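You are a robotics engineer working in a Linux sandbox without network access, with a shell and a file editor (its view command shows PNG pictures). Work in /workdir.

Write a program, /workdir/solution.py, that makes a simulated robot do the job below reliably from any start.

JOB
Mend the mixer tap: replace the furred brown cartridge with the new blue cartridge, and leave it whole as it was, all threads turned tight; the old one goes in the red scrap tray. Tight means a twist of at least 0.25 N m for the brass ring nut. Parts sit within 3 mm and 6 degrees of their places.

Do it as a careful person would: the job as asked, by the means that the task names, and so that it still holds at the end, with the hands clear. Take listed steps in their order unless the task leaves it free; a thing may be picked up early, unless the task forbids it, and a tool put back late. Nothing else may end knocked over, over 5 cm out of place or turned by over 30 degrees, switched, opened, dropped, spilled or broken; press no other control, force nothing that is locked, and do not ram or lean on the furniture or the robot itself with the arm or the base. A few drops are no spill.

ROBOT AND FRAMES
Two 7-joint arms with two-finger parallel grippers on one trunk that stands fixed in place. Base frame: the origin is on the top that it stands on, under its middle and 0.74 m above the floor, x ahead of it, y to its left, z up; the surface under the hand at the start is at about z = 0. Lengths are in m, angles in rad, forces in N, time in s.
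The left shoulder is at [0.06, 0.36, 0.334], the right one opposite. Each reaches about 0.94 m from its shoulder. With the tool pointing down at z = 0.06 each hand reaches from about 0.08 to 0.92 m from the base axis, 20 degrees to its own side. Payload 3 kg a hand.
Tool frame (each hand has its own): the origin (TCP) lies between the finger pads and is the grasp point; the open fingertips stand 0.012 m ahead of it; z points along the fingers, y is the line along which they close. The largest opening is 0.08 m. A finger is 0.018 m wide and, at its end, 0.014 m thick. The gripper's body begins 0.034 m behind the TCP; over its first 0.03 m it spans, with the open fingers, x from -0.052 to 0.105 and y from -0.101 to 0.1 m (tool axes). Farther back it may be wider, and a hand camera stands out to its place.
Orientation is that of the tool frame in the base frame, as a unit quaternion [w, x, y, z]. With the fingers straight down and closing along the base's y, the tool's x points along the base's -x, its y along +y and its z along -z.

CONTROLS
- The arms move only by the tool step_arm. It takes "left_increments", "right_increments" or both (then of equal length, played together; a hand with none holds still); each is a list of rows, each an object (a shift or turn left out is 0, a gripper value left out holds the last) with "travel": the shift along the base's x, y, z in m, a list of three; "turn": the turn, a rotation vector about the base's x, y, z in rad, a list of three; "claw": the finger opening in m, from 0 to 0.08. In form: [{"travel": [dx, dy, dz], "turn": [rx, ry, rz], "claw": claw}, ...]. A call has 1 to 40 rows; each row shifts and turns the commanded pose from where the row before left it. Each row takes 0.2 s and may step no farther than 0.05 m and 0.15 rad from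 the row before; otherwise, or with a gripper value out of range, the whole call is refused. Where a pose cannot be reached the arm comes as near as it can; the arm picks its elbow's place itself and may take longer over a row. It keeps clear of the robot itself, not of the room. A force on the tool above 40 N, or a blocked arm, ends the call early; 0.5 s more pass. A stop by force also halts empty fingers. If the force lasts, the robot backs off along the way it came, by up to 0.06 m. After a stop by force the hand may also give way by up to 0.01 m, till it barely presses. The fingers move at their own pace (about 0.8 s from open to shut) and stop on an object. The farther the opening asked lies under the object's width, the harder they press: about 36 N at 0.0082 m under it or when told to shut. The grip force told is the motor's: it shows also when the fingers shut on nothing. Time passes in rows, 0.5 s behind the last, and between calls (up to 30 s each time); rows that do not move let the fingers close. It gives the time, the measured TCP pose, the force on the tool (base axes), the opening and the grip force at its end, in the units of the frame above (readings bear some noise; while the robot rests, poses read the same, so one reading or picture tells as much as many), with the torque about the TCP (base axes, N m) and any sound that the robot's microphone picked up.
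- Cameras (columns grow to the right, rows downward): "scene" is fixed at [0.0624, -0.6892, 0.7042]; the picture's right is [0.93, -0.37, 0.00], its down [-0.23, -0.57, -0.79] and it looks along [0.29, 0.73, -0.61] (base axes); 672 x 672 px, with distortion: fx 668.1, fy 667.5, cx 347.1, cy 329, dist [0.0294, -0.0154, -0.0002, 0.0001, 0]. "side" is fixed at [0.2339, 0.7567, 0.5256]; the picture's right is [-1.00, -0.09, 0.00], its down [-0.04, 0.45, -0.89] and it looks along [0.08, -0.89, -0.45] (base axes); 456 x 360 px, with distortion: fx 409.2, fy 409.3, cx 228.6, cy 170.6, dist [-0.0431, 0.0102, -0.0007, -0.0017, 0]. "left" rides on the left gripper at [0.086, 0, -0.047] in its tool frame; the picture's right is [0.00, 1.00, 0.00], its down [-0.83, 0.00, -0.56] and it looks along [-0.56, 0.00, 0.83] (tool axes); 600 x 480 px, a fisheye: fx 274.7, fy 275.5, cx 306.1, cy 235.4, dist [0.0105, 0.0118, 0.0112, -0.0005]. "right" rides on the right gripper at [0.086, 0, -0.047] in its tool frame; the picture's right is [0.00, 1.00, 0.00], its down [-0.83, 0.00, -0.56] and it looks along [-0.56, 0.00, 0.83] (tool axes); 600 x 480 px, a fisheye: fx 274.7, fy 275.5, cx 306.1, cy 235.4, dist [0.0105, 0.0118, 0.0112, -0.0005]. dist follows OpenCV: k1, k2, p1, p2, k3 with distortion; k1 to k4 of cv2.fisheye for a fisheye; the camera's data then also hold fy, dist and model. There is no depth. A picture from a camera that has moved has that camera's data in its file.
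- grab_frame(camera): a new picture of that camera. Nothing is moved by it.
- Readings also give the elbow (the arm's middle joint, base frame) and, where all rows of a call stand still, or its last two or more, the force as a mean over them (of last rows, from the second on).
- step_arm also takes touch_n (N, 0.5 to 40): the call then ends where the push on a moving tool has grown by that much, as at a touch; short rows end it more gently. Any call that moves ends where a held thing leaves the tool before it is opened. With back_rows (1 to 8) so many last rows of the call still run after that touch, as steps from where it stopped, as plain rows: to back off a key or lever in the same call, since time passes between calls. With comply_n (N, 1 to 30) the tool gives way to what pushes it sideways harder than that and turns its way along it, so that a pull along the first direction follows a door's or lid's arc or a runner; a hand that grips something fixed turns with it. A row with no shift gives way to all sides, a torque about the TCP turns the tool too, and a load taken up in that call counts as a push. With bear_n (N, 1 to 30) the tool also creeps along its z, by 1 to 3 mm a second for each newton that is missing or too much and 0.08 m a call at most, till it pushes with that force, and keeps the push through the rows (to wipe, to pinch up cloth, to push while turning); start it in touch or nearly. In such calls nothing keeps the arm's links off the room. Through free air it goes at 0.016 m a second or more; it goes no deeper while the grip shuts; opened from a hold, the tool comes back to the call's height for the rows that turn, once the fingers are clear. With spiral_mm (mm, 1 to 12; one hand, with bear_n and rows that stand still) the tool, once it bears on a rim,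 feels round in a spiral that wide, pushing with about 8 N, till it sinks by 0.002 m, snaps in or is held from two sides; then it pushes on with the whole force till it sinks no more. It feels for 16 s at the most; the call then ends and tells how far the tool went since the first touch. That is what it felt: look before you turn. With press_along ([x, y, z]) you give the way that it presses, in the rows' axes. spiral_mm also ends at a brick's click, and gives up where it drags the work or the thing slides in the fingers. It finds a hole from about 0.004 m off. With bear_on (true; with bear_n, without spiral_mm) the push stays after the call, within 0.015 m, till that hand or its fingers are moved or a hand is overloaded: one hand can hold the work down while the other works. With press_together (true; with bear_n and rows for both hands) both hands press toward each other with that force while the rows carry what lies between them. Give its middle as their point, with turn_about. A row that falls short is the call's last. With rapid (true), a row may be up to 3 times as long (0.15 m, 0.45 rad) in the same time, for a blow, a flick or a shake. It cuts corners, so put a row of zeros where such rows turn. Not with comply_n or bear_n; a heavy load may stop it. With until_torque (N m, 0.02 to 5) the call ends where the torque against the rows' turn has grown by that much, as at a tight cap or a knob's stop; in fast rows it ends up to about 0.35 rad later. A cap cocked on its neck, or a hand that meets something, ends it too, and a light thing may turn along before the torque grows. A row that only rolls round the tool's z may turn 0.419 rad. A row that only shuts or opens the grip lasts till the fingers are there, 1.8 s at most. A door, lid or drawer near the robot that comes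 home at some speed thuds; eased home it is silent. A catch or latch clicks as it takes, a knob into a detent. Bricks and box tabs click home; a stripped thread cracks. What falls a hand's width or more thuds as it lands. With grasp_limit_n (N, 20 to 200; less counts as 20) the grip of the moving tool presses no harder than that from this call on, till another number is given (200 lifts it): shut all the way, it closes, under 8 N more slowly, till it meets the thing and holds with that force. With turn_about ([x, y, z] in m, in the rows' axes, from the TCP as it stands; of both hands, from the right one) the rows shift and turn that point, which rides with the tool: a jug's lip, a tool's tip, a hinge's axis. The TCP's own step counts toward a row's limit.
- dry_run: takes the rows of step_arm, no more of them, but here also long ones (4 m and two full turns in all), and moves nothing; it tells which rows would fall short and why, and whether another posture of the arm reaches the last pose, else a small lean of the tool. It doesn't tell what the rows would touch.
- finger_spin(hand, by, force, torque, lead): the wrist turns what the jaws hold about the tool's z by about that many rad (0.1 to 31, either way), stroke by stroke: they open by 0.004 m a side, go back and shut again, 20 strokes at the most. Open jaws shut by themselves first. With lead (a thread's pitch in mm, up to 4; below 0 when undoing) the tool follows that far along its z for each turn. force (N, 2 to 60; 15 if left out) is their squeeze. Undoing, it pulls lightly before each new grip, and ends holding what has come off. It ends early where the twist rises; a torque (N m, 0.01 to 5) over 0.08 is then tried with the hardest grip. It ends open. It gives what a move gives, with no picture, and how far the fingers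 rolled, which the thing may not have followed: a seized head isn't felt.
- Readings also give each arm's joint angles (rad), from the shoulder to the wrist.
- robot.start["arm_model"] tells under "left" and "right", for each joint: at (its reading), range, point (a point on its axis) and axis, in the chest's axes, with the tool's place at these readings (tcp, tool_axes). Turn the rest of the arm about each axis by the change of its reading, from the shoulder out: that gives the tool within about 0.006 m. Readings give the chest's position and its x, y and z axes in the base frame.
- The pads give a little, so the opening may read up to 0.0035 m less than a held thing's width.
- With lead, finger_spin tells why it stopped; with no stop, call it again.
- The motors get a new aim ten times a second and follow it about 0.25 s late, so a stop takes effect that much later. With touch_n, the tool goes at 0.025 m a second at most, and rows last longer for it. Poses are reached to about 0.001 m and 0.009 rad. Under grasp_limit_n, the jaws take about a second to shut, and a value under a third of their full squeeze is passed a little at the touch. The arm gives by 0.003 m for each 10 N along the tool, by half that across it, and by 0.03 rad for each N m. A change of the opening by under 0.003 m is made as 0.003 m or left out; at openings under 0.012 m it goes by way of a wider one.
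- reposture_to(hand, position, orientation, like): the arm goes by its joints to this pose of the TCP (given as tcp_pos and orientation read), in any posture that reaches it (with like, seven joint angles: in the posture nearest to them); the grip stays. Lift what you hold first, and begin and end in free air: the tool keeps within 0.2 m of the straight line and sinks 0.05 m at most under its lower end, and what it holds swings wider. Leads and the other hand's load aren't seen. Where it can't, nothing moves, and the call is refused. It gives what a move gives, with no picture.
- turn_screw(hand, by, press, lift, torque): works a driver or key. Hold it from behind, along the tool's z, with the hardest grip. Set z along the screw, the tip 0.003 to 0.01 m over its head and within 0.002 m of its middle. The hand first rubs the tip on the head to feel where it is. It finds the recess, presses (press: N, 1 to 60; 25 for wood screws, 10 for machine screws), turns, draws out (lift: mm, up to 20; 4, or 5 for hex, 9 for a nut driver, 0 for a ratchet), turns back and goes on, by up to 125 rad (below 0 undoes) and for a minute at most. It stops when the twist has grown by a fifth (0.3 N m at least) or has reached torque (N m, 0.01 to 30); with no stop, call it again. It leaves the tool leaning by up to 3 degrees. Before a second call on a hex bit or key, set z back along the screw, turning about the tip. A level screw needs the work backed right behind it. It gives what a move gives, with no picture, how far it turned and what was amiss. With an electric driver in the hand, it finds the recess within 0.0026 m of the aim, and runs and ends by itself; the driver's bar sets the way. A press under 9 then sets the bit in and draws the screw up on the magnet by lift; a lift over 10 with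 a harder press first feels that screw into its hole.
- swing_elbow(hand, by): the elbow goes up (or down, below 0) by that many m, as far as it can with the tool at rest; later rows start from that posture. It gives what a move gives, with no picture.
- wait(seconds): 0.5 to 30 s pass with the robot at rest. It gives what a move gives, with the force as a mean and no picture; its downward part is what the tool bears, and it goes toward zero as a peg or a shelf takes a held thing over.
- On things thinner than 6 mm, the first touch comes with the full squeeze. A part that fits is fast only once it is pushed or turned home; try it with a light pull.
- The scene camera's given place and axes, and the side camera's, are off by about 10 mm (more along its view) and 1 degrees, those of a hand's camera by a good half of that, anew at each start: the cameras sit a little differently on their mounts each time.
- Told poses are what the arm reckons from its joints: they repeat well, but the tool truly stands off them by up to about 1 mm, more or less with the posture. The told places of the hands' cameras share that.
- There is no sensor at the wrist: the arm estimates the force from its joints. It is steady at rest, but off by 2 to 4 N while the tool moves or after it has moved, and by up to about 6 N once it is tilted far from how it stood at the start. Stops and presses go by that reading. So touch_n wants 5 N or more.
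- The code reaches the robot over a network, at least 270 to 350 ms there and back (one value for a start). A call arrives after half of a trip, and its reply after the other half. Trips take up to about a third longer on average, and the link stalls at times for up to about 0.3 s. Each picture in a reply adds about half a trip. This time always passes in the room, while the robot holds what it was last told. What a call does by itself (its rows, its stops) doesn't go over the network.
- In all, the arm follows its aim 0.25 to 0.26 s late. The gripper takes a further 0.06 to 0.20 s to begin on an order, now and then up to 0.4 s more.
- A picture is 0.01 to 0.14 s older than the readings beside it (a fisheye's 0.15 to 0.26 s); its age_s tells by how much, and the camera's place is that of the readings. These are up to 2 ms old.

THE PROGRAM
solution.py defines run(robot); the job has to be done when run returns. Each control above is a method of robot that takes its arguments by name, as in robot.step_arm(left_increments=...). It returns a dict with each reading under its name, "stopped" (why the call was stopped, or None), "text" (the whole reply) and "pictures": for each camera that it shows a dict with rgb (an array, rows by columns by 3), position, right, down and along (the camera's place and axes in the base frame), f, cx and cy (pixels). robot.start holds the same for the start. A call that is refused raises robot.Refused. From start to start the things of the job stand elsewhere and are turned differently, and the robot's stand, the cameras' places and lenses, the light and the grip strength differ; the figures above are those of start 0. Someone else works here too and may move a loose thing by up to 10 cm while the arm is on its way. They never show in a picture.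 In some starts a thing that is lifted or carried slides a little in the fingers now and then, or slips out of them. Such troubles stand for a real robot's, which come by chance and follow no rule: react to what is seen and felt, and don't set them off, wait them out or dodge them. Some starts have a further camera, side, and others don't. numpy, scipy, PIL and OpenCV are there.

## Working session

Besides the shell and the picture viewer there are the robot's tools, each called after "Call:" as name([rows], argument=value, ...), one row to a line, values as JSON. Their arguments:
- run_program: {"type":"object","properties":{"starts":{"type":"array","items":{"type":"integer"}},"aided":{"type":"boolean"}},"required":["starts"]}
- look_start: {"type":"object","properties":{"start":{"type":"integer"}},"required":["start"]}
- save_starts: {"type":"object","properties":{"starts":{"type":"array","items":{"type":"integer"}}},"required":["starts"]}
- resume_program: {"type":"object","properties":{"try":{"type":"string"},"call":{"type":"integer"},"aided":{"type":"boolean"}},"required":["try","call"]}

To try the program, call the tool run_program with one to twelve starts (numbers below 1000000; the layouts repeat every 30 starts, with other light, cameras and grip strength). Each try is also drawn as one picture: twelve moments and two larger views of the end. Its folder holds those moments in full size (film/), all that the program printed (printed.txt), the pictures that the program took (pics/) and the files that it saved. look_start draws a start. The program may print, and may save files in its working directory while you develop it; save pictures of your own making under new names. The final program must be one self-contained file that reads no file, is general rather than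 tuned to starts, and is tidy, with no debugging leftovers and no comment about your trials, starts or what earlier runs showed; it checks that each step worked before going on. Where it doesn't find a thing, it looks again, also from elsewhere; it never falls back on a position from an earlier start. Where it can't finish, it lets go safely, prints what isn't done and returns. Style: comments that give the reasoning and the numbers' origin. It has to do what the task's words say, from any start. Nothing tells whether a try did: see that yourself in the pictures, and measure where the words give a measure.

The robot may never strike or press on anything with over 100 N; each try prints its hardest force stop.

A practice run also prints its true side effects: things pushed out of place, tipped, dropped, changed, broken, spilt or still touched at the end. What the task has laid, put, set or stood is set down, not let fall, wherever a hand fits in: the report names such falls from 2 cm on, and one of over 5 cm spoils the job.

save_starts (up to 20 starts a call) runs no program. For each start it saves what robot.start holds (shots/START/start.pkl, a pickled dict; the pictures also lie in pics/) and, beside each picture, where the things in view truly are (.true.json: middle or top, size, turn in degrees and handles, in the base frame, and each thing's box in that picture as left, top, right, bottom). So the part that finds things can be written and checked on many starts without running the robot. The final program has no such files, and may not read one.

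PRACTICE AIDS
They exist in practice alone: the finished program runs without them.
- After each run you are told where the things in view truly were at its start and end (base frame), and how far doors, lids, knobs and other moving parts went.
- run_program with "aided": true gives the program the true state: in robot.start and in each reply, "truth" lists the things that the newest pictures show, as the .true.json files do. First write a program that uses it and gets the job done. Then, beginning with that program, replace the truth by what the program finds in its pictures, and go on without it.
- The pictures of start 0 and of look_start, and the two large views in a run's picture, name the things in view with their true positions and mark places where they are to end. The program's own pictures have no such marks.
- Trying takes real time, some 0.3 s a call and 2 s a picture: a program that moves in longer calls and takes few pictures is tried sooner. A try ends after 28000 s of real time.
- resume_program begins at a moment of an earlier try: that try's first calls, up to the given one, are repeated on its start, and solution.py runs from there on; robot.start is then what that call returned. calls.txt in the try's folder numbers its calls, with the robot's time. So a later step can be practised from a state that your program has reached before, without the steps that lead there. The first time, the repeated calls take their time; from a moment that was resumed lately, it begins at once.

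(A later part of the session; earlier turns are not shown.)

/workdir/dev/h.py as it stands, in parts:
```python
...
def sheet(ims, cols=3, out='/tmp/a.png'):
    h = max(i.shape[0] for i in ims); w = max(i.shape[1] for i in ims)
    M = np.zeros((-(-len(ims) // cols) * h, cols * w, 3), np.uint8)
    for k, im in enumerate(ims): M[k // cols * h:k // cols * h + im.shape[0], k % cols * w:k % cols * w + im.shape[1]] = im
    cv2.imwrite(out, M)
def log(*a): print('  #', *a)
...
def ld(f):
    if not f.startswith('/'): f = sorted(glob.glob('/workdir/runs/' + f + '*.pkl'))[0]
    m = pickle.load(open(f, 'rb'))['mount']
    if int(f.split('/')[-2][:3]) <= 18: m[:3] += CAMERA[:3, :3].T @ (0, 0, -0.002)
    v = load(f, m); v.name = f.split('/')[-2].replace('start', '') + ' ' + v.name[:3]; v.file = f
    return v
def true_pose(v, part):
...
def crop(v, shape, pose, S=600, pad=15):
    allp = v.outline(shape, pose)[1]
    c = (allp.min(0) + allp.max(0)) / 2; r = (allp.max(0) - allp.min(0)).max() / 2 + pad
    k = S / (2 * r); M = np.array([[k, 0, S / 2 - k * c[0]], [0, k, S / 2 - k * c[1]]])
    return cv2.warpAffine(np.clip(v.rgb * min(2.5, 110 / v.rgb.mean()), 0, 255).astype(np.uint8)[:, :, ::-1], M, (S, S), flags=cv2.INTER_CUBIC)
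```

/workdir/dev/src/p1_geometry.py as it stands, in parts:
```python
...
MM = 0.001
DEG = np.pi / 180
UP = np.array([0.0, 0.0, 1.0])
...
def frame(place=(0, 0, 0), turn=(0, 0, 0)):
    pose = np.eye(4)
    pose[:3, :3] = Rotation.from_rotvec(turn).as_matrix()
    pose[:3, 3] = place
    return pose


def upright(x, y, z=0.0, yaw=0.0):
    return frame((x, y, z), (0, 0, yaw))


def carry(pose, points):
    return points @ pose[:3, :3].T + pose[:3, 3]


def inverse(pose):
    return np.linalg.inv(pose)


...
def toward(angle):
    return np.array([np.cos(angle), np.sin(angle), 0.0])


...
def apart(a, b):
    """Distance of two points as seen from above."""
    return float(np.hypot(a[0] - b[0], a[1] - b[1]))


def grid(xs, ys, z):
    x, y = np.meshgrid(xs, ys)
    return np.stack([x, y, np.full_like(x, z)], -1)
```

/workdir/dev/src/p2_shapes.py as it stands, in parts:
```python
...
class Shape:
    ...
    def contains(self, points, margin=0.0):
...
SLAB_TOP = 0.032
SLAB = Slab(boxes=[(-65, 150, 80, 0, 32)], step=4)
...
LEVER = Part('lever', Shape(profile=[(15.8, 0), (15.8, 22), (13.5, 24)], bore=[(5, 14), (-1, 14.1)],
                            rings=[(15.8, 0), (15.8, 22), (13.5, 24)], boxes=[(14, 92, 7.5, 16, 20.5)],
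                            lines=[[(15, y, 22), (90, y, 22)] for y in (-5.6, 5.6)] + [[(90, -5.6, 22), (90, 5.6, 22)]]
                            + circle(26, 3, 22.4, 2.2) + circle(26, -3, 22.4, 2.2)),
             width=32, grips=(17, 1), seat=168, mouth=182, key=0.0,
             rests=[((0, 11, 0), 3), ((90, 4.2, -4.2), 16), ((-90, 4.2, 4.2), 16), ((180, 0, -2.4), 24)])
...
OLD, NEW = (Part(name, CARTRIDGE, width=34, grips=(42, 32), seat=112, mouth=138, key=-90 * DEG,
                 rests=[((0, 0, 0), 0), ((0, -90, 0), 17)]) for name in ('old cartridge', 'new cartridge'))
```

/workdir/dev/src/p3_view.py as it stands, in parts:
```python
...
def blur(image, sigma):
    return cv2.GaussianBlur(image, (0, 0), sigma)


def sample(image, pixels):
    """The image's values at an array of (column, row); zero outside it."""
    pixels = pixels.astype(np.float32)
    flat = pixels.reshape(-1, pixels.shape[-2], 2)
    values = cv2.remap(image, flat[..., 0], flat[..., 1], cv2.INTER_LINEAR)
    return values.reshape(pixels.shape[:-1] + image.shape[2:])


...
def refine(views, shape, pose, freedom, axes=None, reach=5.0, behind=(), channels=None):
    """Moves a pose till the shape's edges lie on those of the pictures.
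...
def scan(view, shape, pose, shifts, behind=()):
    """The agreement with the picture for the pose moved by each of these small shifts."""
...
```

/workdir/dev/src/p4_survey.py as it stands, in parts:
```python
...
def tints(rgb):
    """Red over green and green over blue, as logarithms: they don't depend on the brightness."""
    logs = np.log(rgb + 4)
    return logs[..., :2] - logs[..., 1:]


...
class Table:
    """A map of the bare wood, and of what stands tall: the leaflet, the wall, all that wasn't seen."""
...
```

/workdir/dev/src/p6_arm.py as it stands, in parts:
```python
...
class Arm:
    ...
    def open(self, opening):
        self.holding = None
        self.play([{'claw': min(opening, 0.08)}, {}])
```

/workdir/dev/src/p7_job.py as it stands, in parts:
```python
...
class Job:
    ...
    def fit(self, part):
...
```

```bash
cd /workdir/dev; cat src/p7_job.py; cat devhook.py dbase.py d2.py h.py
```

```text
# --------------------------------------------------------------------------------------------
# The job
# --------------------------------------------------------------------------------------------

CRUISE = 0.25     # at this TCP height a held cartridge's foot passes 15 mm over the fitted lever
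STANDOFF = 0.05   # from where the last look before a grip is taken
PITCH = 1.5 * MM  # of the nut's thread
STROKE = 216 * DEG  # of the wrist, about the middle of its range


def hand_points(opening):
    """Points (tool frame) on the fingers, the palm's underside and the camera."""
    palm = [grid(np.linspace(-0.052, 0.04, 7), np.linspace(-0.1, 0.1, 14), z) for z in (-0.034, -0.09)]
    camera = [grid(np.linspace(0.055, 0.105, 4), np.linspace(-0.025, 0.025, 4), z) for z in (-0.034, -0.07)]
    fingers = [grid(np.array([-0.009, 0.009]), side * (opening / 2 + np.array([0, thick])), z)
               for side in (-1, 1) for thick, z in ((0.014, 0.012), (0.018, -0.005), (0.03, -0.02))]
    return np.vstack([points.reshape(-1, 3) for points in palm + camera + fingers])


class Job:
    def __init__(self, robot):
        self.arm, self.helper = Arm(robot, 'right'), Arm(robot, 'left')
        self.tap = self.pattern = self.table = self.tray = None
        self.lying = {}    # the last known pose of each part that is off the tap
        self.held = None   # the held part's pose in the tool frame

    # ---- getting about ----

    def travel(self, goal, opening=None):
        """Up to the cruising height, across, and down to the goal."""
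        here = self.arm.aim
        over = [shifted(pose, UP * max(CRUISE - pose[2, 3], 0)) for pose in (here, goal)]
        self.arm.move(over[0])
        self.arm.move(over[1], goal, opening=opening)

    def look_from(self, place, yaw=None):
        """A picture from over that place, or from the nearest one in easy reach."""
        place = np.array([max(place[0], 0.22), *place[1:]])
        out = (place - self.arm.shoulder) * (1, 1, 0)
        distance = np.linalg.norm(out)
        place = place + out / distance * (np.clip(distance, 0.31, 0.72) - distance)
        self.travel(tool_at(place, np.pi if yaw is None else self.arm.middle_yaw(place) + yaw))
        return self.arm.look()

    def crowding(self, tool, opening, but=None):
        """How badly the hand would stand in the way of things there; 0 if it is clear of all."""
        points = carry(tool, hand_points(opening))
        things = [(TAP, self.tap), (SLAB, self.tap)]
        things += [(part.shape, pose) for part, pose in self.lying.items() if part is not but]
        count = sum(shape.contains(carry(inverse(pose), points), margin).any()
                    for shape, pose in things for margin in (2 * MM, 8 * MM))
        # The leaflet leans back by 20 degrees, which leaves room above its foot.
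        room = self.table.room(points) + 0.25 * points[:, 2]
        return count + 100 * max(0.015 - room.min(), 0) + 1000 * max(2 * MM - points[:, 2].min(), 0)

    # ---- the first look round ----

    def survey(self):
        self.helper.move(tool_at((0.24, 0.88, 0.42), self.helper.middle_yaw(np.array([0.24, 0.88, 0.42]))))
        side = self.look_from(np.array([0.36, -0.27, 0.40]))
        for x, y in ((0.30, 0.05), (0.24, -0.05), (0.38, 0.12), (0.30, 0.0)):
            view = self.look_from(np.array([x, y, 0.40]))
            guesses = spot_tap(view)
            if guesses and self.measure_tap(guesses, [side, view]):
                return
        raise Trouble('the tap was not found')

    def measure_tap(self, guesses, far_views):
        """Six views from round the slab fix the camera's mount, the tap's pose and its pattern."""
        middle = carry(guesses[0], np.array([0.04, 0, 0]))
        views = [self.look_from(middle + 0.055 * toward(k * 144 * DEG) + UP * (0.25, 0.31)[k % 2], (46 * k - 115) * DEG)
                 for k in range(6)]
        if calibrate(views, guesses[0]) > 0.6 * MM:
            self.arm.mount[:] = 0
            return False
        fits = [fit_slab(views, fit_slab(views, guess, 8)[0], 3) for guess in guesses]
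        tap, slab = max(fits, key=lambda fit: fit[1] + rate(views, DOME.shape, fit[0] @ frame(DOME.seat * UP)))
        log('tap', tap[:2, 3], heading(tap[:3, 0]) / DEG, slab, self.arm.mount * 1000)
        if slab < 0.22:
            return False
        self.tap, self.pattern = tap, np.median([speckle_map(view, tap) for view in views], 0)
        self.table = Table(far_views + views, tap)
        self.tray = self.table.red_tray(far_views[0])
        return True

    # ---- the tap ----

    def seat(self, part):
        return self.tap @ upright(0, 0, part.seat, part.key or 0.0)

    def see_tap(self, view):
        """Updates the tap's pose from this view, or from farther up if it has been moved."""
        tap = track_tap(view, self.tap, self.pattern)
        for x, y in ((0, 0), (-0.06, 0.06), (0.06, -0.06)):
            if tap is None:
                view = self.look_from(self.tap[:3, 3] + (x, y, 0.38))
                tracked = (track_tap(view, guess, self.pattern) for guess in spot_tap(view))
                tap = next((pose for pose in tracked if pose is not None), None)
        if tap is None:
            raise Trouble('the tap is out of sight')
        moved = apart(tap[:3, 3], self.tap[:3, 3]) > 3 * MM or abs(heading((inverse(self.tap) @ tap)[:3, 0])) > 0.05
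        self.tap = tap
        return not moved

    def hover_over_tap(self, plan, opening=None):
        """Goes to the pose that plan gives for the tap as it stands. Returns the view from there."""
        for _ in range(4):
            self.travel(plan(), opening)
            view = self.arm.look()
            if self.see_tap(view):
                return view
        raise Trouble('the tap does not stay in place')

    def grasp_on_tap(self, part, spins, tilt=0.0):
        """The first of these ways to hold the fitted part that the wrist can take."""
        for spin in spins:
            tool = self.seat(part) @ tool_at(part.grip * UP, spin, tilt)
            if self.arm.reaches(tool):
                return tool
        raise Trouble(f'the {part.name} is out of reach')

    def lower_round(self, part, tool):
        """Brings the open fingers from the standoff round the part and shuts them."""
        self.arm.settle(tool @ frame(-0.035 * UP))
        if self.arm.feel(0.035 * tool[:3, 2], push=10):
            raise Trouble(f'the fingers met something at the {part.name}')
        self.arm.grip(part.width)

    def pull_off(self, part, spins, tilt=0.0):
        """Grips a part that is pushed onto or into the tap and draws it straight up."""
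        self.hover_over_tap(lambda: shifted(self.grasp_on_tap(part, spins, tilt), STANDOFF * UP), part.opening)
        tool = self.grasp_on_tap(part, spins, tilt)
        self.lower_round(part, tool)
        self.held = inverse(tool) @ self.seat(part)
        self.draw_up(part)

    def draw_up(self, part):
        if self.arm.feel((part.mouth - part.seat + 0.005) * UP, push=25):
            raise Trouble(f'the {part.name} does not come off')

    # ---- the nut ----

    def stroke(self, way, **options):
        """One stroke on the gripped nut: way 1 undoes, -1 does up. Returns the angle turned."""
        before = self.arm.roll(self.arm.pose)
        self.arm.play([{'travel': [0, 0, way * PITCH * STROKE / (2 * np.pi)]}])  # the thread's rise, given in advance
        stopped = self.arm.spin(way * STROKE / 2 - self.arm.roll(self.arm.aim), **options)
        return abs(self.arm.roll(self.arm.pose) - before), stopped

    def regrip_nut(self, way, rise=0.0):
        """Lets go, rolls the wrist back to the start of a stroke and grips again."""
        self.arm.open(NUT.width + 0.012)
        self.arm.spin(-way * STROKE / 2 - self.arm.roll(self.arm.aim))
        self.arm.settle(self.nut_grip(way, rise))
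        self.arm.grip(NUT.width)

    def nut_grip(self, way, rise=0.0):
        place = self.tap[:3, 3] + (NUT.seat + NUT.grip + 0.001 + rise) * UP  # 1 mm more keeps the palm off the stem
        return tool_at(place, self.arm.middle_yaw(place) - way * STROKE / 2)

    def unscrew(self):
        """The thread is 3.3 turns long; from 3.5 on, a light pull after each stroke tells if it is free."""
        self.hover_over_tap(lambda: shifted(self.nut_grip(1), STANDOFF * UP), NUT.opening)
        self.lower_round(NUT, self.nut_grip(1))
        turns = 0.0
        while turns < 7:
            turns += self.stroke(1)[0] / (2 * np.pi)
            if turns > 3.5 and not self.arm.feel(0.01 * UP, push=7, pace=1.5 * MM):
                self.held = frame(NUT.grip * UP) @ FINGERS_DOWN
                return self.draw_up(NUT)
            self.regrip_nut(1, min(turns + 0.6, 3.3) * PITCH - 0.001)
        raise Trouble('the ring nut does not come off')

    def nut_is_tight(self):
        """Turns the nut on in small steps and reads the twist at rest, against that of the empty hand."""
        self.arm.open(NUT.width + 0.012)
        self.arm.spin(0.5 - self.arm.roll(self.arm.aim))
        self.arm.settle(tool_at(self.nut_grip(-1)[:3, 3], lean_and_yaw(self.arm.aim)[1]))

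        def twists(count):
            readings = []
            for _ in range(count):
                self.arm.spin(-0.05)
                readings.append(self.arm.twist)
            return np.array(readings)

        idle = twists(5)
        self.arm.grip(NUT.width)
        loaded = twists(12)
        log('twist', idle, loaded)
        return np.sort(loaded)[-2] - np.median(idle) > 0.3

    def screw_down(self):
        turns = 0.0
        while turns < 7:
            angle, stopped = self.stroke(-1, until_torque=0.45)
            turns += angle / (2 * np.pi)
            log('turns', turns, stopped)
            if turns > 2.8 and self.nut_is_tight():
                return
            self.regrip_nut(-1, max(3.3 - turns, 0) * PITCH / 2)
        raise Trouble('the ring nut does not get tight')

    # ---- the table ----

    def parking(self, part):
        """The pose on the bare top that leaves the most room for the hand, in easy reach."""
        spots = Table.PLANE[::2, ::2].reshape(-1, 3)
        reach = np.hypot(*(spots - self.arm.shoulder)[:, :2].T)
        spots = spots[(reach > 0.32) & (reach < 0.68) & (spots[:, 0] > 0.24 + 0.5 * np.maximum(spots[:, 1], 0))]
        options = []
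        for yaw in np.arange(-60, 61, 30) * DEG if part is LEVER else [0.0]:
            way = toward(np.pi + yaw)
            score = -0.1 * np.hypot(*(spots - self.tap[:3, 3])[:, :2].T) - 0.01 * abs(yaw)
            score += 2 * np.minimum(self.table.room(spots), 0.13)
            gaps = []
            for points in [spots + length * way for length in ((0, 0.045, 0.09) if part is LEVER else (0,))]:
                gaps.append(1.6 * self.table.free(points))
                gaps += [np.hypot(*(points - carry(self.tap, np.array([x, 0, 0])))[:, :2].T) - 0.05 for x in (0, 0.09, 0.17)]
                gaps += [np.hypot(*(points - carry(pose, np.array([x, 0, 0])))[:, :2].T)
                         for other, pose in self.lying.items() if other is not part
                         for x in ((0, 0.07) if other is LEVER else (0,))]
                if self.tray is not None:
                    gaps.append(1.6 * (np.hypot(*(points - self.tray)[:, :2].T) - 0.08))
            score += 3 * np.minimum(np.min(gaps, 0), 0.11)
            options.append((score.max(), upright(*spots[score.argmax()], np.pi + yaw)))
        return max(options, key=lambda option: option[0])[1]

    def set_down(self, part, pose):
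        """Lowers the held part till it stands at this pose, lets go and backs off to where it is seen."""
        tool = pose @ inverse(self.held)
        self.travel(shifted(tool, 0.025 * UP))
        if not self.arm.feel(-0.035 * UP, push=7):
            raise Trouble(f'the {part.name} did not meet the top')
        self.lying[part] = self.arm.pose @ self.held
        self.arm.open(part.opening)
        self.arm.move(self.arm.aim @ frame(-STANDOFF * UP))
        self.arm.look()

    def park(self, part):
        pose = self.parking(part)
        if part is not LEVER:  # any way round will do, so the camera faces the robot
            pose = pose @ upright(0, 0, 0, -lean_and_yaw(inverse(self.held))[1])
        self.set_down(part, pose)

    def grasps(self, part, pose):
        """Tool poses whose fingers close across the part's axis, at its grip height."""
        if part is LEVER:
            yaws = heading(pose[:3, 0]) + np.array([0, np.pi])
        elif abs(pose[2, 2]) < 0.7:
            yaws = heading(pose[:3, 2]) + np.array([0, np.pi])
        else:
            yaws = heading(pose[:3, 0]) + np.arange(0, 360, 10) * DEG
        return [tool_at(carry(pose, part.grip * UP), yaw, tilt) for yaw in yaws for tilt in np.arange(-30, 56, 5) * DEG]

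    def grasp_to_fit(self, part, pose):
        def cost(tool):
            lean, spin = lean_and_yaw(inverse(pose) @ tool)
            total = 3 * np.linalg.norm(lean) + 5 * self.crowding(tool, part.opening, but=part)
            if part.key is None:
                return total + 0.2 * abs(wrap(lean_and_yaw(tool)[1] - np.pi))
            return total + 0.5 * abs(spin) + 10 * (not self.arm.reaches(self.seat(part) @ inverse(pose) @ tool))

        options = [tool for tool in self.grasps(part, pose) if self.arm.reaches(tool)]
        if not options:
            raise Trouble(f'the {part.name} is out of reach')
        return min(options, key=cost)

    def fetch(self, part):
        view = self.look_from(self.lying[part][:3, 3] * (1, 1, 0) + CRUISE * UP)
        pose = self.spot(part, view)
        tool = self.grasp_to_fit(part, pose)
        self.travel(tool @ frame(-STANDOFF * UP), part.opening)
        pose = self.spot(part, self.arm.look())
        tool = self.grasp_to_fit(part, pose)
        self.lower_round(part, tool)
        self.held = inverse(tool) @ pose
        self.arm.look()
        del self.lying[part]

    def offer(self, part, height):
        """The tool's pose with the held part's foot at this height on the tap's axis."""
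        pose = shifted(self.seat(part), (height - part.seat) * UP)
        tool = pose @ inverse(self.held)
        if part.key is None:  # any way round will do
            yaw = self.arm.middle_yaw(self.tap[:3, 3]) + STROKE / 2 if part is NUT else np.pi
            tool = pose @ upright(0, 0, 0, yaw - lean_and_yaw(tool)[1]) @ inverse(self.held)
        return tool

    def fit(self, part):
        view = self.hover_over_tap(lambda: self.offer(part, 0.195))
        self.in_hand(part, view)
        self.arm.settle(self.offer(part, part.mouth + 0.006))
        view = self.arm.look()
        self.see_tap(view)
        self.in_hand(part, view)
        self.arm.settle(self.offer(part, part.mouth + 0.003))
        self.arm.sounds = ''
        self.arm.feel(-(part.mouth - part.seat + 0.006) * UP, pace=2.5 * MM)
        log('foot', part.name, (self.arm.pose @ self.held)[2, 3] - part.seat)
        if part is NUT:
            self.arm.look()
            self.screw_down()
        else:
            self.arm.press(25 if part is not NEW else 12)
        log('foot', part.name, (self.arm.pose @ self.held)[2, 3] - part.seat, self.arm.sounds)
        self.arm.open(part.opening)
        self.arm.move(shifted(self.arm.aim, STANDOFF * UP))
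        self.arm.look()

    def scrap(self):
        view = self.look_from(self.tray + CRUISE * UP)
        self.tray = self.table.red_tray(view)
        out = (self.tray - self.arm.shoulder) * (1, 1, 0)
        spot = self.tray + 0.025 * out / np.linalg.norm(out)
        self.set_down(OLD, upright(*spot[:2], 0.004, heading(-out) - lean_and_yaw(inverse(self.held))[1]))

    def mend(self):
        self.survey()
        self.lying[NEW] = self.spot(NEW, None)
        self.pull_off(LEVER, (0, np.pi))
        self.park(LEVER)
        self.pull_off(DOME, np.arange(-90, 270, 30) * DEG)
        self.park(DOME)
        self.unscrew()
        self.park(NUT)
        self.pull_off(OLD, np.arange(0, 360, 30) * DEG, 20 * DEG if apart(self.tray, self.arm.shoulder) < 0.3 else 0)
        self.scrap()
        for part in (NEW, NUT, DOME, LEVER):
            self.fetch(part)
            self.fit(part)
        self.arm.move(shifted(self.arm.aim, 0.1 * UP))

# ---- development hooks (never part of the final file) ----
import pickle as _pk
TRUTH = {}
_count = [0]
def _truth(rep):
    for t in rep.get('truth') or []: TRUTH[t['name']] = t
def _look(self):
    import sys
    rep = self.robot.grab_frame(camera=self.side); _truth(rep)
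    picture = rep['pictures'][self.side]
    f = sys._getframe(1); name = '%03d_%s' % (_count[0], getattr(self, 'tag', '') or f.f_code.co_name); _count[0] += 1
    d = {k: v for k, v in self.reply.items() if k not in ('pictures', 'arm_model')}
    d.update(pic=picture, truth=rep.get('truth'), hand=self.side, mount=self.mount.copy())
    _pk.dump(d, open(name + '.pkl', 'wb'))
    v = View(picture, self.place, self.opening, self.mount); v.name = name
    return v
Arm.look = _look
_note = Arm.note
def _note2(self, reply):
    _note(self, reply); _truth(reply)
    extra = [x for x in reply['text'].split('\n') if not x.startswith(('clock', 'left_', 'right_', 'chest', 'left joints allow', 'right joints allow'))]
    lean, yaw = lean_and_yaw(self.pose)
    with open('log.txt', 'a') as f:
        f.write('[%.1f] %s p=%s yaw=%.1f lean=%s F=%s Tz=%.2f w=%.4f g=%.0f j7=%.2f %s\n' % (reply['clock'], self.side[0], self.place.round(4), yaw / DEG, (lean[:2] / DEG).round(1), self.force, self.twist, self.opening, reply[self.side + '_grip_force'], reply[self.side + '_joint angles'][6], ' | '.join(extra)[:220]))
Arm.note = _note2
def log(*a):
    with open('log.txt', 'a') as f: print('#', *a, file=f)
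np.set_printoptions(suppress=True, linewidth=200, precision=4)
TN = {LEVER: 'chrome lever', DOME: 'chrome dome', NUT: 'brass ring nut', OLD: 'furred brown cartridge', NEW: 'blue cartridge'}
def _spot(self, part, view):
    t = TRUTH[TN[part]]; c = np.array(t['centre']); log('truth', {k: v for k, v in t.items() if k != 'box'})
    yaw = t['yaw'] * DEG
    if part is NEW:
        yaw -= np.pi / 2
        return upright(*(c - 0.0017 * toward(yaw))[:2], t['foot_top_z'][0], yaw)
    if part is LEVER:
        R = upright(0, 0, 0, yaw) @ frame(turn=(0, t['tilt'] * DEG, 0))
        p = c - R[:3, :3] @ np.array([0.038, 0, 0.012]); p[2] = 0.016 * np.sin(t['tilt'] * DEG)
        return frame(p) @ R
    return upright(*c[:2], t['foot_top_z'][0], yaw)
Job.spot = _spot
Job.in_hand = lambda self, part, view: None
_l2 = Arm.look
def _look3(self):
    import sys
    f = sys._getframe(1); names = []; part = ''
    while f.f_code.co_name not in ('mend', 'run'):
        names.append(f.f_code.co_name); part = part or getattr(f.f_locals.get('part'), 'name', ''); f = f.f_back
    self.tag = '-'.join(names[::-1][:2]) + '_' + part.replace(' ', '')
    return _l2(self)
Arm.look = _look3

TN = {LEVER: 'chrome lever', DOME: 'chrome dome', NUT: 'brass ring nut', OLD: 'furred brown cartridge', NEW: 'blue cartridge'}
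def _spot(self, part, view):
    t = TRUTH[TN[part]]; c = np.array(t['centre']); log('truth', {k: v for k, v in t.items() if k != 'box'})
    yaw = t['yaw'] * DEG
    if part is NEW:
        yaw -= np.pi / 2
        return upright(*(c - 0.0017 * toward(yaw))[:2], t['foot_top_z'][0], yaw)
    if part is LEVER:
        R = upright(0, 0, 0, yaw) @ frame(turn=(0, t['tilt'] * DEG, 0))
        p = c - R[:3, :3] @ np.array([0.038, 0, 0.012]); p[2] = 0.016 * np.sin(t['tilt'] * DEG)
        return frame(p) @ R
    return upright(*c[:2], t['foot_top_z'][0], yaw)
Job.spot = _spot
Job.in_hand = lambda self, part, view: None
_l2 = Arm.look
def _look3(self):
    import sys
    f = sys._getframe(1); names = []; part = ''
    while f.f_code.co_name not in ('mend', 'run'):
        names.append(f.f_code.co_name); part = part or getattr(f.f_locals.get('part'), 'name', ''); f = f.f_back
    self.tag = '-'.join(names[::-1][:2]) + '_' + part.replace(' ', '')
    return _l2(self)
Arm.look = _look3

def _after_drop(job, part, e):
    import traceback
    names = [f.name for f in traceback.extract_tb(e.__traceback__)][1:4]
    here = job.arm.place.copy()
    job.arm.tag = 'drop'; _l2(job.arm)
    job.arm.open(0.08)
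    TRUTH.pop(TN[part], None)
    for d in ((0, 0), (-0.08, 0.08), (-0.08, -0.08)):
        job.travel(tool_at((max(here[0] + d[0], 0.22), here[1] + d[1], 0.26), np.pi)); job.arm.tag = 'lost_' + part.name.replace(' ', ''); _l2(job.arm)
    t = TRUTH.get(TN[part])
    print(type(e).__name__, e, part.name, names, here.round(3), t and (t['centre'], t['yaw'], t['tilt'], t['foot_top_z']))
    return t
def mend(job):
    job.survey()
    job.lying[NEW] = job.spot(NEW, None)
    for part, off, away in ((LEVER, lambda: job.pull_off(LEVER, (0, np.pi)), job.park), (DOME, lambda: job.pull_off(DOME, np.arange(-90, 270, 30) * DEG), job.park),
                      (NUT, job.unscrew, job.park), (OLD, lambda: job.pull_off(OLD, np.arange(0, 360, 30) * DEG, 20 * DEG if apart(job.tray, job.arm.shoulder) < 0.3 else 0), lambda p: job.scrap())):
        for k in range(3):
            try:
                off(); away(part); break
            except Trouble as e:
                t = _after_drop(job, part, e)
                if t is None: return
                if t['centre'][2] > 0.11: continue
                job.lying[part] = job.spot(part, None); break
    for part in (NEW, NUT, DOME, LEVER):
        for k in range(3):
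            try:
                if TRUTH[TN[part]]['tilt'] > 15: print('stop: lies'); return
                job.fetch(part); job.fit(part); break
            except Trouble as e:
                t = _after_drop(job, part, e)
                if t is None or t['centre'][2] > 0.11: return
                job.lying[part] = job.spot(part, None)
    job.arm.move(shifted(job.arm.aim, 0.1 * UP)); print('finished')
def run(robot):
    job = Job(robot)
    try: mend(job)
    except Trouble as e:
        import traceback
        print('TROUBLE', e, [f.name for f in traceback.extract_tb(e.__traceback__)], job.arm.place)
"""dev helpers: load the sources and saved pictures"""
import pickle, glob, sys, os
SRC = os.path.dirname(os.path.abspath(__file__)) + '/src/'
for f in sorted(glob.glob(SRC + 'p*.py')): exec(compile(open(f).read(), f, 'exec'))
np.set_printoptions(suppress=True, linewidth=200, precision=4)
def load(f, mount, hand='right'):
    d = pickle.load(open(f, 'rb'))
    hand = d.get('hand', hand)
    v = View(d['pic'], d[hand + '_tcp_pos'], d[hand + '_width'], mount)
    v.truth = {t['name']: t for t in d['truth'] or []}; v.name = os.path.basename(f)[:-4]; v.d = d
    return v
def draw(v, items, scale=4, pad=15, box=None, text=''):
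    px = [v.outline(*it)[1] for it in items]
    allp = np.vstack(px)
    if box is None:
        c = (allp.min(0) + allp.max(0)) / 2; r = (allp.max(0) - allp.min(0)).max() / 2 + pad
    else: c, r = np.array(box[:2]), box[2]
    S = scale if scale > 20 else 600
    k = S / (2 * r)
    M = np.array([[k, 0, S / 2 - k * c[0]], [0, k, S / 2 - k * c[1]]])
    im = cv2.warpAffine(np.clip(v.rgb * min(2.5, 110 / v.rgb.mean()), 0, 255).astype(np.uint8)[:, :, ::-1], M, (S, S), flags=cv2.INTER_CUBIC)
    for p, col in zip(px, [(0, 255, 0), (255, 255, 0), (255, 0, 255), (0, 255, 255)] * 3):
        for q in p @ M[:, :2].T + M[:, 2]: cv2.circle(im, tuple(np.round(q * 4).astype(int)), 5, col, -1, cv2.LINE_AA, 2)
    cv2.putText(im, v.name + ' ' + text, (3, 14), 0, 0.5, (0, 255, 255), 1)
    return im
def sheet(ims, cols=3, out='/tmp/a.png'):
    h = max(i.shape[0] for i in ims); w = max(i.shape[1] for i in ims)
    M = np.zeros((-(-len(ims) // cols) * h, cols * w, 3), np.uint8)
    for k, im in enumerate(ims): M[k // cols * h:k // cols * h + im.shape[0], k % cols * w:k % cols * w + im.shape[1]] = im
    cv2.imwrite(out, M)
def log(*a): print('  #', *a)
TN = {LEVER: 'chrome lever', DOME: 'chrome dome', NUT: 'brass ring nut', OLD: 'furred brown cartridge', NEW: 'blue cartridge'}
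def ld(f):
    if not f.startswith('/'): f = sorted(glob.glob('/workdir/runs/' + f + '*.pkl'))[0]
    m = pickle.load(open(f, 'rb'))['mount']
    if int(f.split('/')[-2][:3]) <= 18: m[:3] += CAMERA[:3, :3].T @ (0, 0, -0.002)
    v = load(f, m); v.name = f.split('/')[-2].replace('start', '') + ' ' + v.name[:3]; v.file = f
    return v
def true_pose(v, part):
    t = v.truth.get(TN[part])
    if t is None: return None
    c = np.array(t['centre']); yaw = t['yaw'] * DEG
    if part in (NEW, OLD):
        yaw -= np.pi / 2
        return upright(*(c - 0.0017 * toward(yaw))[:2], c[2] - 0.035, yaw)
    if part is LEVER:
        R = upright(0, 0, 0, yaw) @ frame(turn=(0, t['tilt'] * DEG, 0))
        return frame(c - R[:3, :3] @ np.array([0.038, 0, 0.012])) @ R
    return upright(*c[:2], c[2] - t['size'][2] / 2, yaw)
def crop(v, shape, pose, S=600, pad=15):
    allp = v.outline(shape, pose)[1]
    c = (allp.min(0) + allp.max(0)) / 2; r = (allp.max(0) - allp.min(0)).max() / 2 + pad
    k = S / (2 * r); M = np.array([[k, 0, S / 2 - k * c[0]], [0, k, S / 2 - k * c[1]]])
    return cv2.warpAffine(np.clip(v.rgb * min(2.5, 110 / v.rgb.mean()), 0, 255).astype(np.uint8)[:, :, ::-1], M, (S, S), flags=cv2.INTER_CUBIC)
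```

View /workdir/start0/pics/000_scene.png

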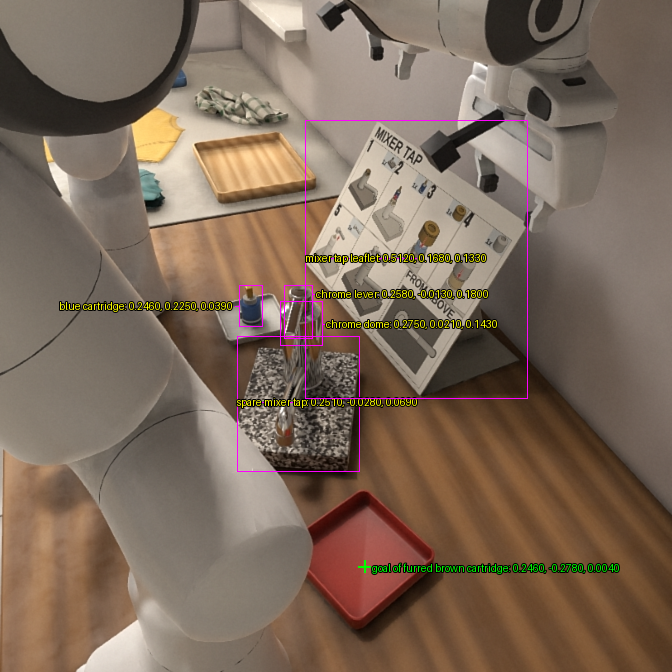

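```bash
cd /workdir; ls runs; ls runs/018_start0; cat /tmp/m2.py /tmp/s1.py; cat dev/d3.py
```

```text
003_start3
004_start3
005_start3
006_start3
007_start3
008_start3
009_start3
010_start3
011_start3
012_start1
013_start1
014_start1
015_start1
016_start0
016_start11
016_start12
016_start14
016_start15
016_start16
016_start17
016_start19
016_start2
016_start4
016_start5
016_start6
017_start0
017_start16
018_start0
018_start1
018_start10
018_start11
018_start2
018_start3
018_start4
018_start5
018_start6
018_start7
018_start8
018_start9
019_start1
019_start2
019_start32
019_start34
019_start4
019_start7
000_survey-look_from_.pkl
001_survey-look_from_.pkl
002_survey-measure_tap_.pkl
003_survey-measure_tap_.pkl
004_survey-measure_tap_.pkl
005_survey-measure_tap_.pkl
006_survey-measure_tap_.pkl
007_survey-measure_tap_.pkl
008_<lambda>-pull_off_lever.pkl
009_park-set_down_lever.pkl
010_<lambda>-pull_off_dome.pkl
011_park-set_down_dome.pkl
012_unscrew-hover_over_tap_.pkl
013_park-set_down_ringnut.pkl
014_<lambda>-pull_off_oldcartridge.pkl
015_<lambda>-scrap_.pkl
016_<lambda>-scrap_oldcartridge.pkl
017_fetch-look_from_newcartridge.pkl
018_fetch_newcartridge.pkl
019_fetch_newcartridge.pkl
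020_fit-hover_over_tap_newcartridge.pkl
021_fit_newcartridge.pkl
022_fit_newcartridge.pkl
023_fetch-look_from_ringnut.pkl
024_fetch_ringnut.pkl
025_fetch_ringnut.pkl
026_fit-hover_over_tap_ringnut.pkl
027_fit_ringnut.pkl
028_fit_ringnut.pkl
029_fit_ringnut.pkl
030_fetch-look_from_dome.pkl
031_fetch_dome.pkl
032_fetch_dome.pkl
033_fit-hover_over_tap_dome.pkl
034_fit_dome.pkl
035_fit_dome.pkl
036_fetch-look_from_lever.pkl
037_fetch_lever.pkl
038_fetch_lever.pkl
039_fit-hover_over_tap_lever.pkl
040_fit_lever.pkl
041_fit_lever.pkl
calls.txt
film
film.png
log.txt
pics
printed.txt
solution.py
import sys; sys.path.insert(0,'/workdir/dev')
from h import *
ims=[]
for pat in sys.argv[2:]:
  for f in sorted(glob.glob('/workdir/runs/'+pat+'*.pkl')):
    d = pickle.load(open(f,'rb')); im = d['pic']['rgb'][:,:,::-1].copy()
    cv2.putText(im, f.split('/')[-2]+' '+os.path.basename(f)[:-4], (3,14),0,0.5,(0,255,255),1); ims.append(im)
sheet(ims,int(sys.argv[1]))
import sys,time; sys.path.insert(0,'/workdir/dev')
from h import *
from multiprocessing import Pool
def tap_of(run):
    l=[x for x in open(run+'/log.txt') if x.startswith('# tap')][-1]
    import re; n=re.findall(r'-?\d+\.\d*',l); return upright(float(n[0]),float(n[1]),0,float(n[2])*DEG)
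def job(a):
    run,pi=a; part=(LEVER,DOME,NUT,NEW)[pi]
    fs=glob.glob(run+'/*fetch-look_from_'+part.name.replace(' ','')+'.pkl')
    if not fs: return ''
    v=ld(fs[0]); t=true_pose(v,part); tap=tap_of(run); behind=[(BODY,tap),(SLAB,tap)]
    out=f'{v.name} {part.name[:5]}'
    for k,rest in enumerate(part.rests):
        t0=time.time()
        g=best_guesses(v,part,resting_trials(part,rest,t[:3,3]+(.021,-.013,0),0.12,tap,lambda p:np.ones(len(p),bool)),behind,40)
        R=[refine([v],part.shape,p,(.003,.003,.002,0,0,.05),reach=3,behind=behind) for p in g[:5]]
        far=[p for p in g if apart(carry(p,part.middle),carry(t,part.middle))>.06][:3]
        F=[refine([v],part.shape,p,(.003,.003,.002,0,0,.05),reach=3,behind=behind)[1] for p in far]
        p,s=max(R,key=lambda r:r[1])
        out+=f' | r{k} {s:.2f} d={np.linalg.norm((p-t)[:3,3])*1000:.0f} far {max(F,default=0):.2f} {time.time()-t0:.0f}s'
    return out
runs=sorted(glob.glob('/workdir/runs/018_*'))
with Pool(os.cpu_count()) as P:
    for o in P.map(job,[(r,p) for p in range(4) for r in runs],1):
        if o: print(o)
TN = {LEVER: 'chrome lever', DOME: 'chrome dome', NUT: 'brass ring nut', OLD: 'furred brown cartridge', NEW: 'blue cartridge'}
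def _spot(self, part, view):
    t = TRUTH[TN[part]]; c = np.array(t['centre']); log('truth', {k: v for k, v in t.items() if k != 'box'})
    yaw = t['yaw'] * DEG
    if part is NEW:
        yaw -= np.pi / 2
        return upright(*(c - 0.0017 * toward(yaw))[:2], t['foot_top_z'][0], yaw)
    if part is LEVER:
        R = upright(0, 0, 0, yaw) @ frame(turn=(0, t['tilt'] * DEG, 0))
        p = c - R[:3, :3] @ np.array([0.038, 0, 0.012]); p[2] = 0.016 * np.sin(t['tilt'] * DEG)
        return frame(p) @ R
    return upright(*c[:2], t['foot_top_z'][0], yaw)
Job.spot = _spot
Job.in_hand = lambda self, part, view: None
_l2 = Arm.look
def _look3(self):
    import sys
    f = sys._getframe(1); names = []; part = ''
    while f.f_code.co_name not in ('mend', 'run'):
        names.append(f.f_code.co_name); part = part or getattr(f.f_locals.get('part'), 'name', ''); f = f.f_back
    self.tag = '-'.join(names[::-1][:2]) + '_' + part.replace(' ', '')
    return _l2(self)
Arm.look = _look3


def tr(job, part, keep=False):
    rep = job.arm.robot.grab_frame(camera='right'); _truth(rep); return TRUTH[TN[part]]
def run(robot):
    job = Job(robot); arm = job.arm; rng = np.random.default_rng(int(1e4 * arm.place[0]))
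    try:
        job.survey(); job.lying[NEW] = job.spot(NEW, None)
        out = []
        for k in range(6):
            job.pull_off(LEVER, (0, np.pi))
            arm.settle(job.offer(LEVER, LEVER.mouth + 0.003)); arm.sounds = ''
            arm.feel(-(LEVER.mouth - LEVER.seat + 0.006) * UP, pace=2.5 * MM)
            if k % 2 == 0 or (arm.pose @ job.held)[2, 3] - LEVER.seat > 0.004: arm.press(25 if k % 2 == 0 else 12)
            a = arm.sounds; arm.sounds = ''
            arm.open(LEVER.opening); arm.move(shifted(arm.aim, 0.028 * UP)); b = arm.sounds; arm.sounds = ''
            t1 = tr(job, LEVER)['tilt']
            arm.play([{'claw': 0.0}, {}]); arm.feel(-0.015 * UP, pace=2.5 * MM); z0 = arm.place[2]; arm.press(25); z1 = arm.place[2]
            arm.move(shifted(arm.aim, 0.03 * UP)); arm.open(0.054)
            t = tr(job, LEVER)
            out.append('%s/%s/%d>%s/%d %.1f %.1f' % (a[7:], b[7:], t1, arm.sounds[7:], t['tilt'], z0 * 1000 - 200, z1 * 1000 - 200))
        print(' | '.join(out))
        job.pull_off(LEVER, (0, np.pi)); job.park(LEVER)
        job.pull_off(DOME, np.arange(-90, 270, 30) * DEG); job.park(DOME)
        stuck = []
        for k in range(30):
            c = np.array(tr(job, DOME)['centre']) if k == 0 else np.array(t['centre'])
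            tool = tool_at((c[0] + rng.normal() * 0.001, c[1] + rng.normal() * 0.001, DOME.grip), np.pi + rng.uniform(-.3, .3))
            arm.move(tool)
            limit = (200, 20)[k % 2]
            arm.play([{'claw': 0.0}, {}, {}], grasp_limit_n=limit); w = arm.opening
            arm.move(shifted(arm.aim, 0.015 * UP)); arm.move(shifted(arm.aim, -0.0152 * UP))
            arm.open(DOME.opening); arm.move(shifted(arm.aim, 0.012 * UP))
            t = tr(job, DOME)
            if t['centre'][2] > 0.026:
                res = [limit, w]
                for name in ('wait', 'push', 'regrip', 'twist'):
                    if name == 'wait': arm.play([{}] * 10)
                    else:
                        arm.move(shifted(arm.aim, -0.012 * UP))
                        if name == 'push': arm.move(shifted(arm.aim, -0.006 * UP)); arm.move(shifted(arm.aim, 0.006 * UP))
                        if name == 'regrip': arm.play([{'claw': 0.0}, {}, {}], grasp_limit_n=20); arm.open(DOME.opening)
                        if name == 'twist': arm.spin(0.5); arm.spin(-0.5)
                        arm.move(shifted(arm.aim, 0.012 * UP))
                    t = tr(job, DOME); res.append((name, t['centre'][2]))
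                    if t['centre'][2] < 0.026: break
                stuck.append(res)
        print('stuck', stuck)
    except Trouble as e:
        import traceback
        print('TROUBLE', e, [f.name for f in traceback.extract_tb(e.__traceback__)], job.arm.place, out)
```

```bash
cd /workdir/dev; cat > src/p5_find.py <<'EOF'
# --------------------------------------------------------------------------------------------
# Finding the parts
# --------------------------------------------------------------------------------------------

TILE = 0.06  # over this distance a part's outline only shifts in the picture


def spread(*spans):
    """All sums of steps; each span is (a direction, from, to, step), the last three in mm."""
    shifts = np.zeros((1, 3))
    for way, low, high, step in spans:
        steps = np.arange(low, high + step / 2, step)[:, None] * MM * np.array(way)
        shifts = (shifts[:, None] + steps).reshape(-1, 3)
    return shifts


def level_spread(reach, step):
    return spread(((1, 0, 0), -reach, reach, step), ((0, 1, 0), -reach, reach, step))


def turned(pose, turn, about):
    """The pose after a turn (base axes) about a point."""
    return frame(about, turn) @ frame(-about) @ pose


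def best_guesses(view, part, trials, behind, count):
    """The best few of the trials, each a pose and the shifts to try on it."""
    found = []
    for pose, shifts in trials:
        scores = scan(view, part.shape, pose, shifts, behind)
        found.append((scores.max(), frame(shifts[scores.argmax()]) @ pose))
    return [pose for _, pose in sorted(found, key=lambda guess: -guess[0])[:count]]


def best_fit(views, part, guesses, freedom, axes=None, behind=()):
    """The best of the guesses once each is refined, and its agreement."""
    fits = [refine(views, part.shape, guess, freedom, axes, reach=3, behind=behind) for guess in guesses]
    return max(fits, key=lambda fit: fit[1], default=(None, 0.0))


def resting_trials(part, rest, around, reach, tap, allowed):
    """Every way to lie in this rest, on the table or the slab, where allowed(points) holds."""
    shifts = level_spread(TILE / MM / 2, 2)
    tiles = np.arange(-round(reach / TILE), round(reach / TILE) + 1) * TILE
    round_from_above = abs(rest[2, 2]) > 0.99 and part.key is None
    yaws = [0.0] if round_from_above else np.arange(0, 360, 5 if part is LEVER else 10) * DEG
    for tile in grid(around[0] + tiles, around[1] + tiles, 0).reshape(-1, 3):
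        on_slab = SLAB.contains(carry(inverse(tap), tile + shifts + 0.01 * UP))
        free = allowed(tile + shifts)
        for height, where in ((0.0, free & ~on_slab), (SLAB_TOP, free & on_slab)):
            for yaw in yaws if where.any() else ():
                pose = upright(0, 0, height, yaw) @ rest
                yield frame(tile - carry(pose, part.middle) * (1, 1, 0)) @ pose, shifts[where]


def perched_trials(part, tap):
    """Every way to sit on the tap: home, part of the way in, or askew on its mouth."""
    shifts = spread(((1, 0, 0), -6, 6, 2), ((0, 1, 0), -6, 6, 2), (UP, 0, (part.mouth - part.seat) / MM + 4, 2))
    leans = [np.zeros(3)] + [12 * DEG * toward(way) for way in np.arange(0, 360, 60) * DEG]
    for yaw in [0.0] if part.key is None else np.arange(0, 360, 6) * DEG:
        for lean in leans:
            yield tap @ frame(part.seat * UP, lean) @ upright(0, 0, 0, yaw), shifts


def find_near(view, part, pose, behind, drag=8):
    """Pose and agreement of a part that is thought to rest at this pose, within drag mm."""
    middle = carry(pose, part.middle)
    trials = [(turned(pose, yaw * DEG * UP, middle), level_spread(drag, 1)) for yaw in (-8, -4, 0, 4, 8)]
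    return best_fit([view], part, best_guesses(view, part, trials, behind, 2),
                    (3 * MM, 3 * MM, 1.5 * MM, 0.015, 0.015, 0.05), behind=behind)


def find_held(view, part, held):
    """Pose (tool frame) and agreement of a held part. It can slide and turn only between the pads."""
    x, y, z = view.tool[:3, :3].T
    pose, freedom = view.tool @ held, (2 * MM, 1 * MM, 2 * MM, 0.015, 0.04, 0.04)
    trials = [(turned(pose @ upright(0, 0, 0, yaw * DEG), pitch * DEG * y, view.tool[:3, 3]),
               spread((x, -8, 8, 1), (z, -6, 10, 1)))
              for pitch in range(-18, 19, 3) for yaw in ((0,) if part.key is None else (-12, -6, 0, 6, 12))]
    same = best_fit([view], part, [pose], freedom, view.tool[:3, :3])
    slid = best_fit([view], part, best_guesses(view, part, trials, (), 4), freedom, view.tool[:3, :3])
    pose, agreement = slid if slid[1] > 1.08 * same[1] else same  # a slide has to be plain to see
    return inverse(view.tool) @ pose, agreement


def blueness(view, points, grey):
    """Blue over red as a logarithm, against the grey stone's: about 1 on the new cartridge."""
    pixels = view.pixels(points)
    return (grey.sum() - sample(tints(blur(view.rgb, 0.7)).sum(2), pixels)) * sample(view.clear, pixels)


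def is_blue(view, part, pose, grey):
    return np.percentile(blueness(view, carry(pose, part.points * (0.7, 0.7, 0.7)), grey), 70) > 0.3


def blue_spots(view, grey):
    """Middles of the deep blue patches, largest first, if they were at the cartridge's height."""
    plane = grid(np.arange(0.05, 0.8, 2 * MM), np.arange(-0.7, 0.6, 2 * MM), 0.03)
    blue = (blueness(view, plane, grey) > 0.6).astype(np.uint8)
    _, _, stats, middles = cv2.connectedComponentsWithStats(cv2.dilate(blue, np.ones((5, 5))))
    areas = stats[:, cv2.CC_STAT_AREA] * (2 * MM) ** 2
    return [plane[0, 0] + 2 * MM * np.array([*middles[i], 0]) for i in np.argsort(-areas) if 7e-4 < areas[i] < 6e-3]


EOF
cat > /tmp/s2.py <<'EOF'
import sys,time,re; sys.path.insert(0,'/workdir/dev')
from h import *
from multiprocessing import Pool
def tap_of(run):
    l=[x for x in open(run+'/log.txt') if x.startswith('# tap')][-1]
    n=re.findall(r'-?\d+\.\d*',l); return upright(float(n[0]),float(n[1]),0,float(n[2])*DEG)
def job(run):
    tap=tap_of(run); fs=sorted(glob.glob(run+'/*.pkl')); vs=[ld(f) for f in fs[:8]]
    m=vs[-1].mount if abs(vs[-1].mount).max()>0.0021 else ld(fs[8]).mount
    for v in vs: v.mount=m
    T=Table(vs,tap); t=next(true_pose(v,NEW) for v in vs[1:] if true_pose(v,NEW) is not None)
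    out=f'{vs[0].name} true {t[:2,3].round(3)} spots '+' '.join(str([round(apart(s,t[:3,3])*1000) for s in blue_spots(v,T.grey)]) for v in vs[1:4])
    for pat,part in (('fetch-look_from_new',NEW),('fetch_new',NEW),('scrap_old',OLD)):
        for f in [f for f in fs if pat in f][:2]:
            v=ld(f); t=true_pose(v,part)
            if t is None: continue
            r=[best_fit([v],part,[t@upright(0,0,0,k*np.pi/2)],(.002,.002,.002,.01,.01,.03))[1] for k in range(4)]
            b=np.percentile(blueness(v, carry(t, part.points * 0.7), T.grey), 70)
            out+=f' | {r[0]:.2f} {r[0]-max(r[1:]):+.3f} b{b:.1f}'
    return out
with Pool(2) as P:
    for o in P.map(job,sorted(glob.glob('/workdir/runs/018_*')),1): print(o)
EOF
time python /tmp/s2.py
```

```text
018_0 000 true [0.248 0.225] spots [3] [2] [3] | 0.43 -0.023 b0.4 | 0.51 +0.012 b0.8 | 0.48 +0.025 b0.9 | 0.46 -0.018 b-0.2
018_1 000 true [0.348 0.225] spots [5] [11] [4] | 0.42 -0.009 b0.3 | 0.48 +0.016 b0.6 | 0.45 +0.024 b0.8 | 0.48 +0.013 b-0.2
018_10 000 true [0.298 0.175] spots [] [1] [4] | 0.42 -0.016 b0.4 | 0.47 +0.016 b0.6 | 0.44 +0.017 b0.7 | 0.39 -0.017 b-0.2
018_11 000 true [0.348 0.225] spots [2] [] [3] | 0.45 +0.001 b0.4 | 0.52 +0.019 b0.8 | 0.50 +0.038 b0.9 | 0.48 +0.009 b-0.3
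018_2 000 true [0.348 0.325] spots [5] [1] [5] | 0.43 -0.008 b0.4 | 0.52 +0.021 b0.7 | 0.46 +0.046 b0.8 | 0.42 -0.015 b-0.4
018_3 000 true [0.348 0.225] spots [2] [1] [3] | 0.45 -0.017 b0.4 | 0.52 +0.005 b0.7 | 0.50 +0.017 b0.8 | 0.49 +0.013 b-0.2
018_4 000 true [0.348 0.225] spots [1] [6] [4] | 0.46 -0.009 b0.3 | 0.53 +0.006 b0.6 | 0.52 +0.032 b0.8 | 0.52 +0.016 b-0.3
018_5 000 true [0.248 0.275] spots [4] [4] [7] | 0.48 +0.016 b-0.2
018_6 000 true [0.248 0.125] spots [] [2] [2] | 0.44 -0.027 b0.4 | 0.52 +0.010 b0.7 | 0.51 +0.024 b0.8 | 0.45 -0.026 b-0.2
018_7 000 true [0.348 0.225] spots [4] [1] [4] | 0.44 -0.006 b0.4 | 0.50 +0.016 b0.7 | 0.47 +0.023 b0.8 | 0.45 -0.003 b-0.3
018_8 000 true [0.348 0.125] spots [479, 3] [2] [480, 3] | 0.43 -0.028 b0.3 | 0.51 +0.011 b0.6 | 0.49 +0.023 b0.8 | 0.48 +0.015 b-0.3
018_9 000 true [0.348 0.225] spots [2] [2] [1] | 0.45 -0.013 b0.4 | 0.52 +0.016 b0.7 | 0.50 +0.022 b0.8 | 0.47 -0.011 b-0.2
real	0m8.108s
user	0m13.741s
sys	0m1.268s
```

```bash
cd /workdir/dev; cat > /tmp/s3.py <<'EOF'
import sys; sys.path.insert(0,'/workdir/dev')
from h import *
ims=[]
for r in ('018_start0','018_start3','018_start8'):
    for n in ('003','017','018','021'):
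        v=ld(r+'/'+n); t=true_pose(v,NEW)
        ims.append(crop(v,NEW.shape,t,S=330,pad=8))
sheet(ims,4)
EOF
python /tmp/s3.py
```

```text
(no output)
```

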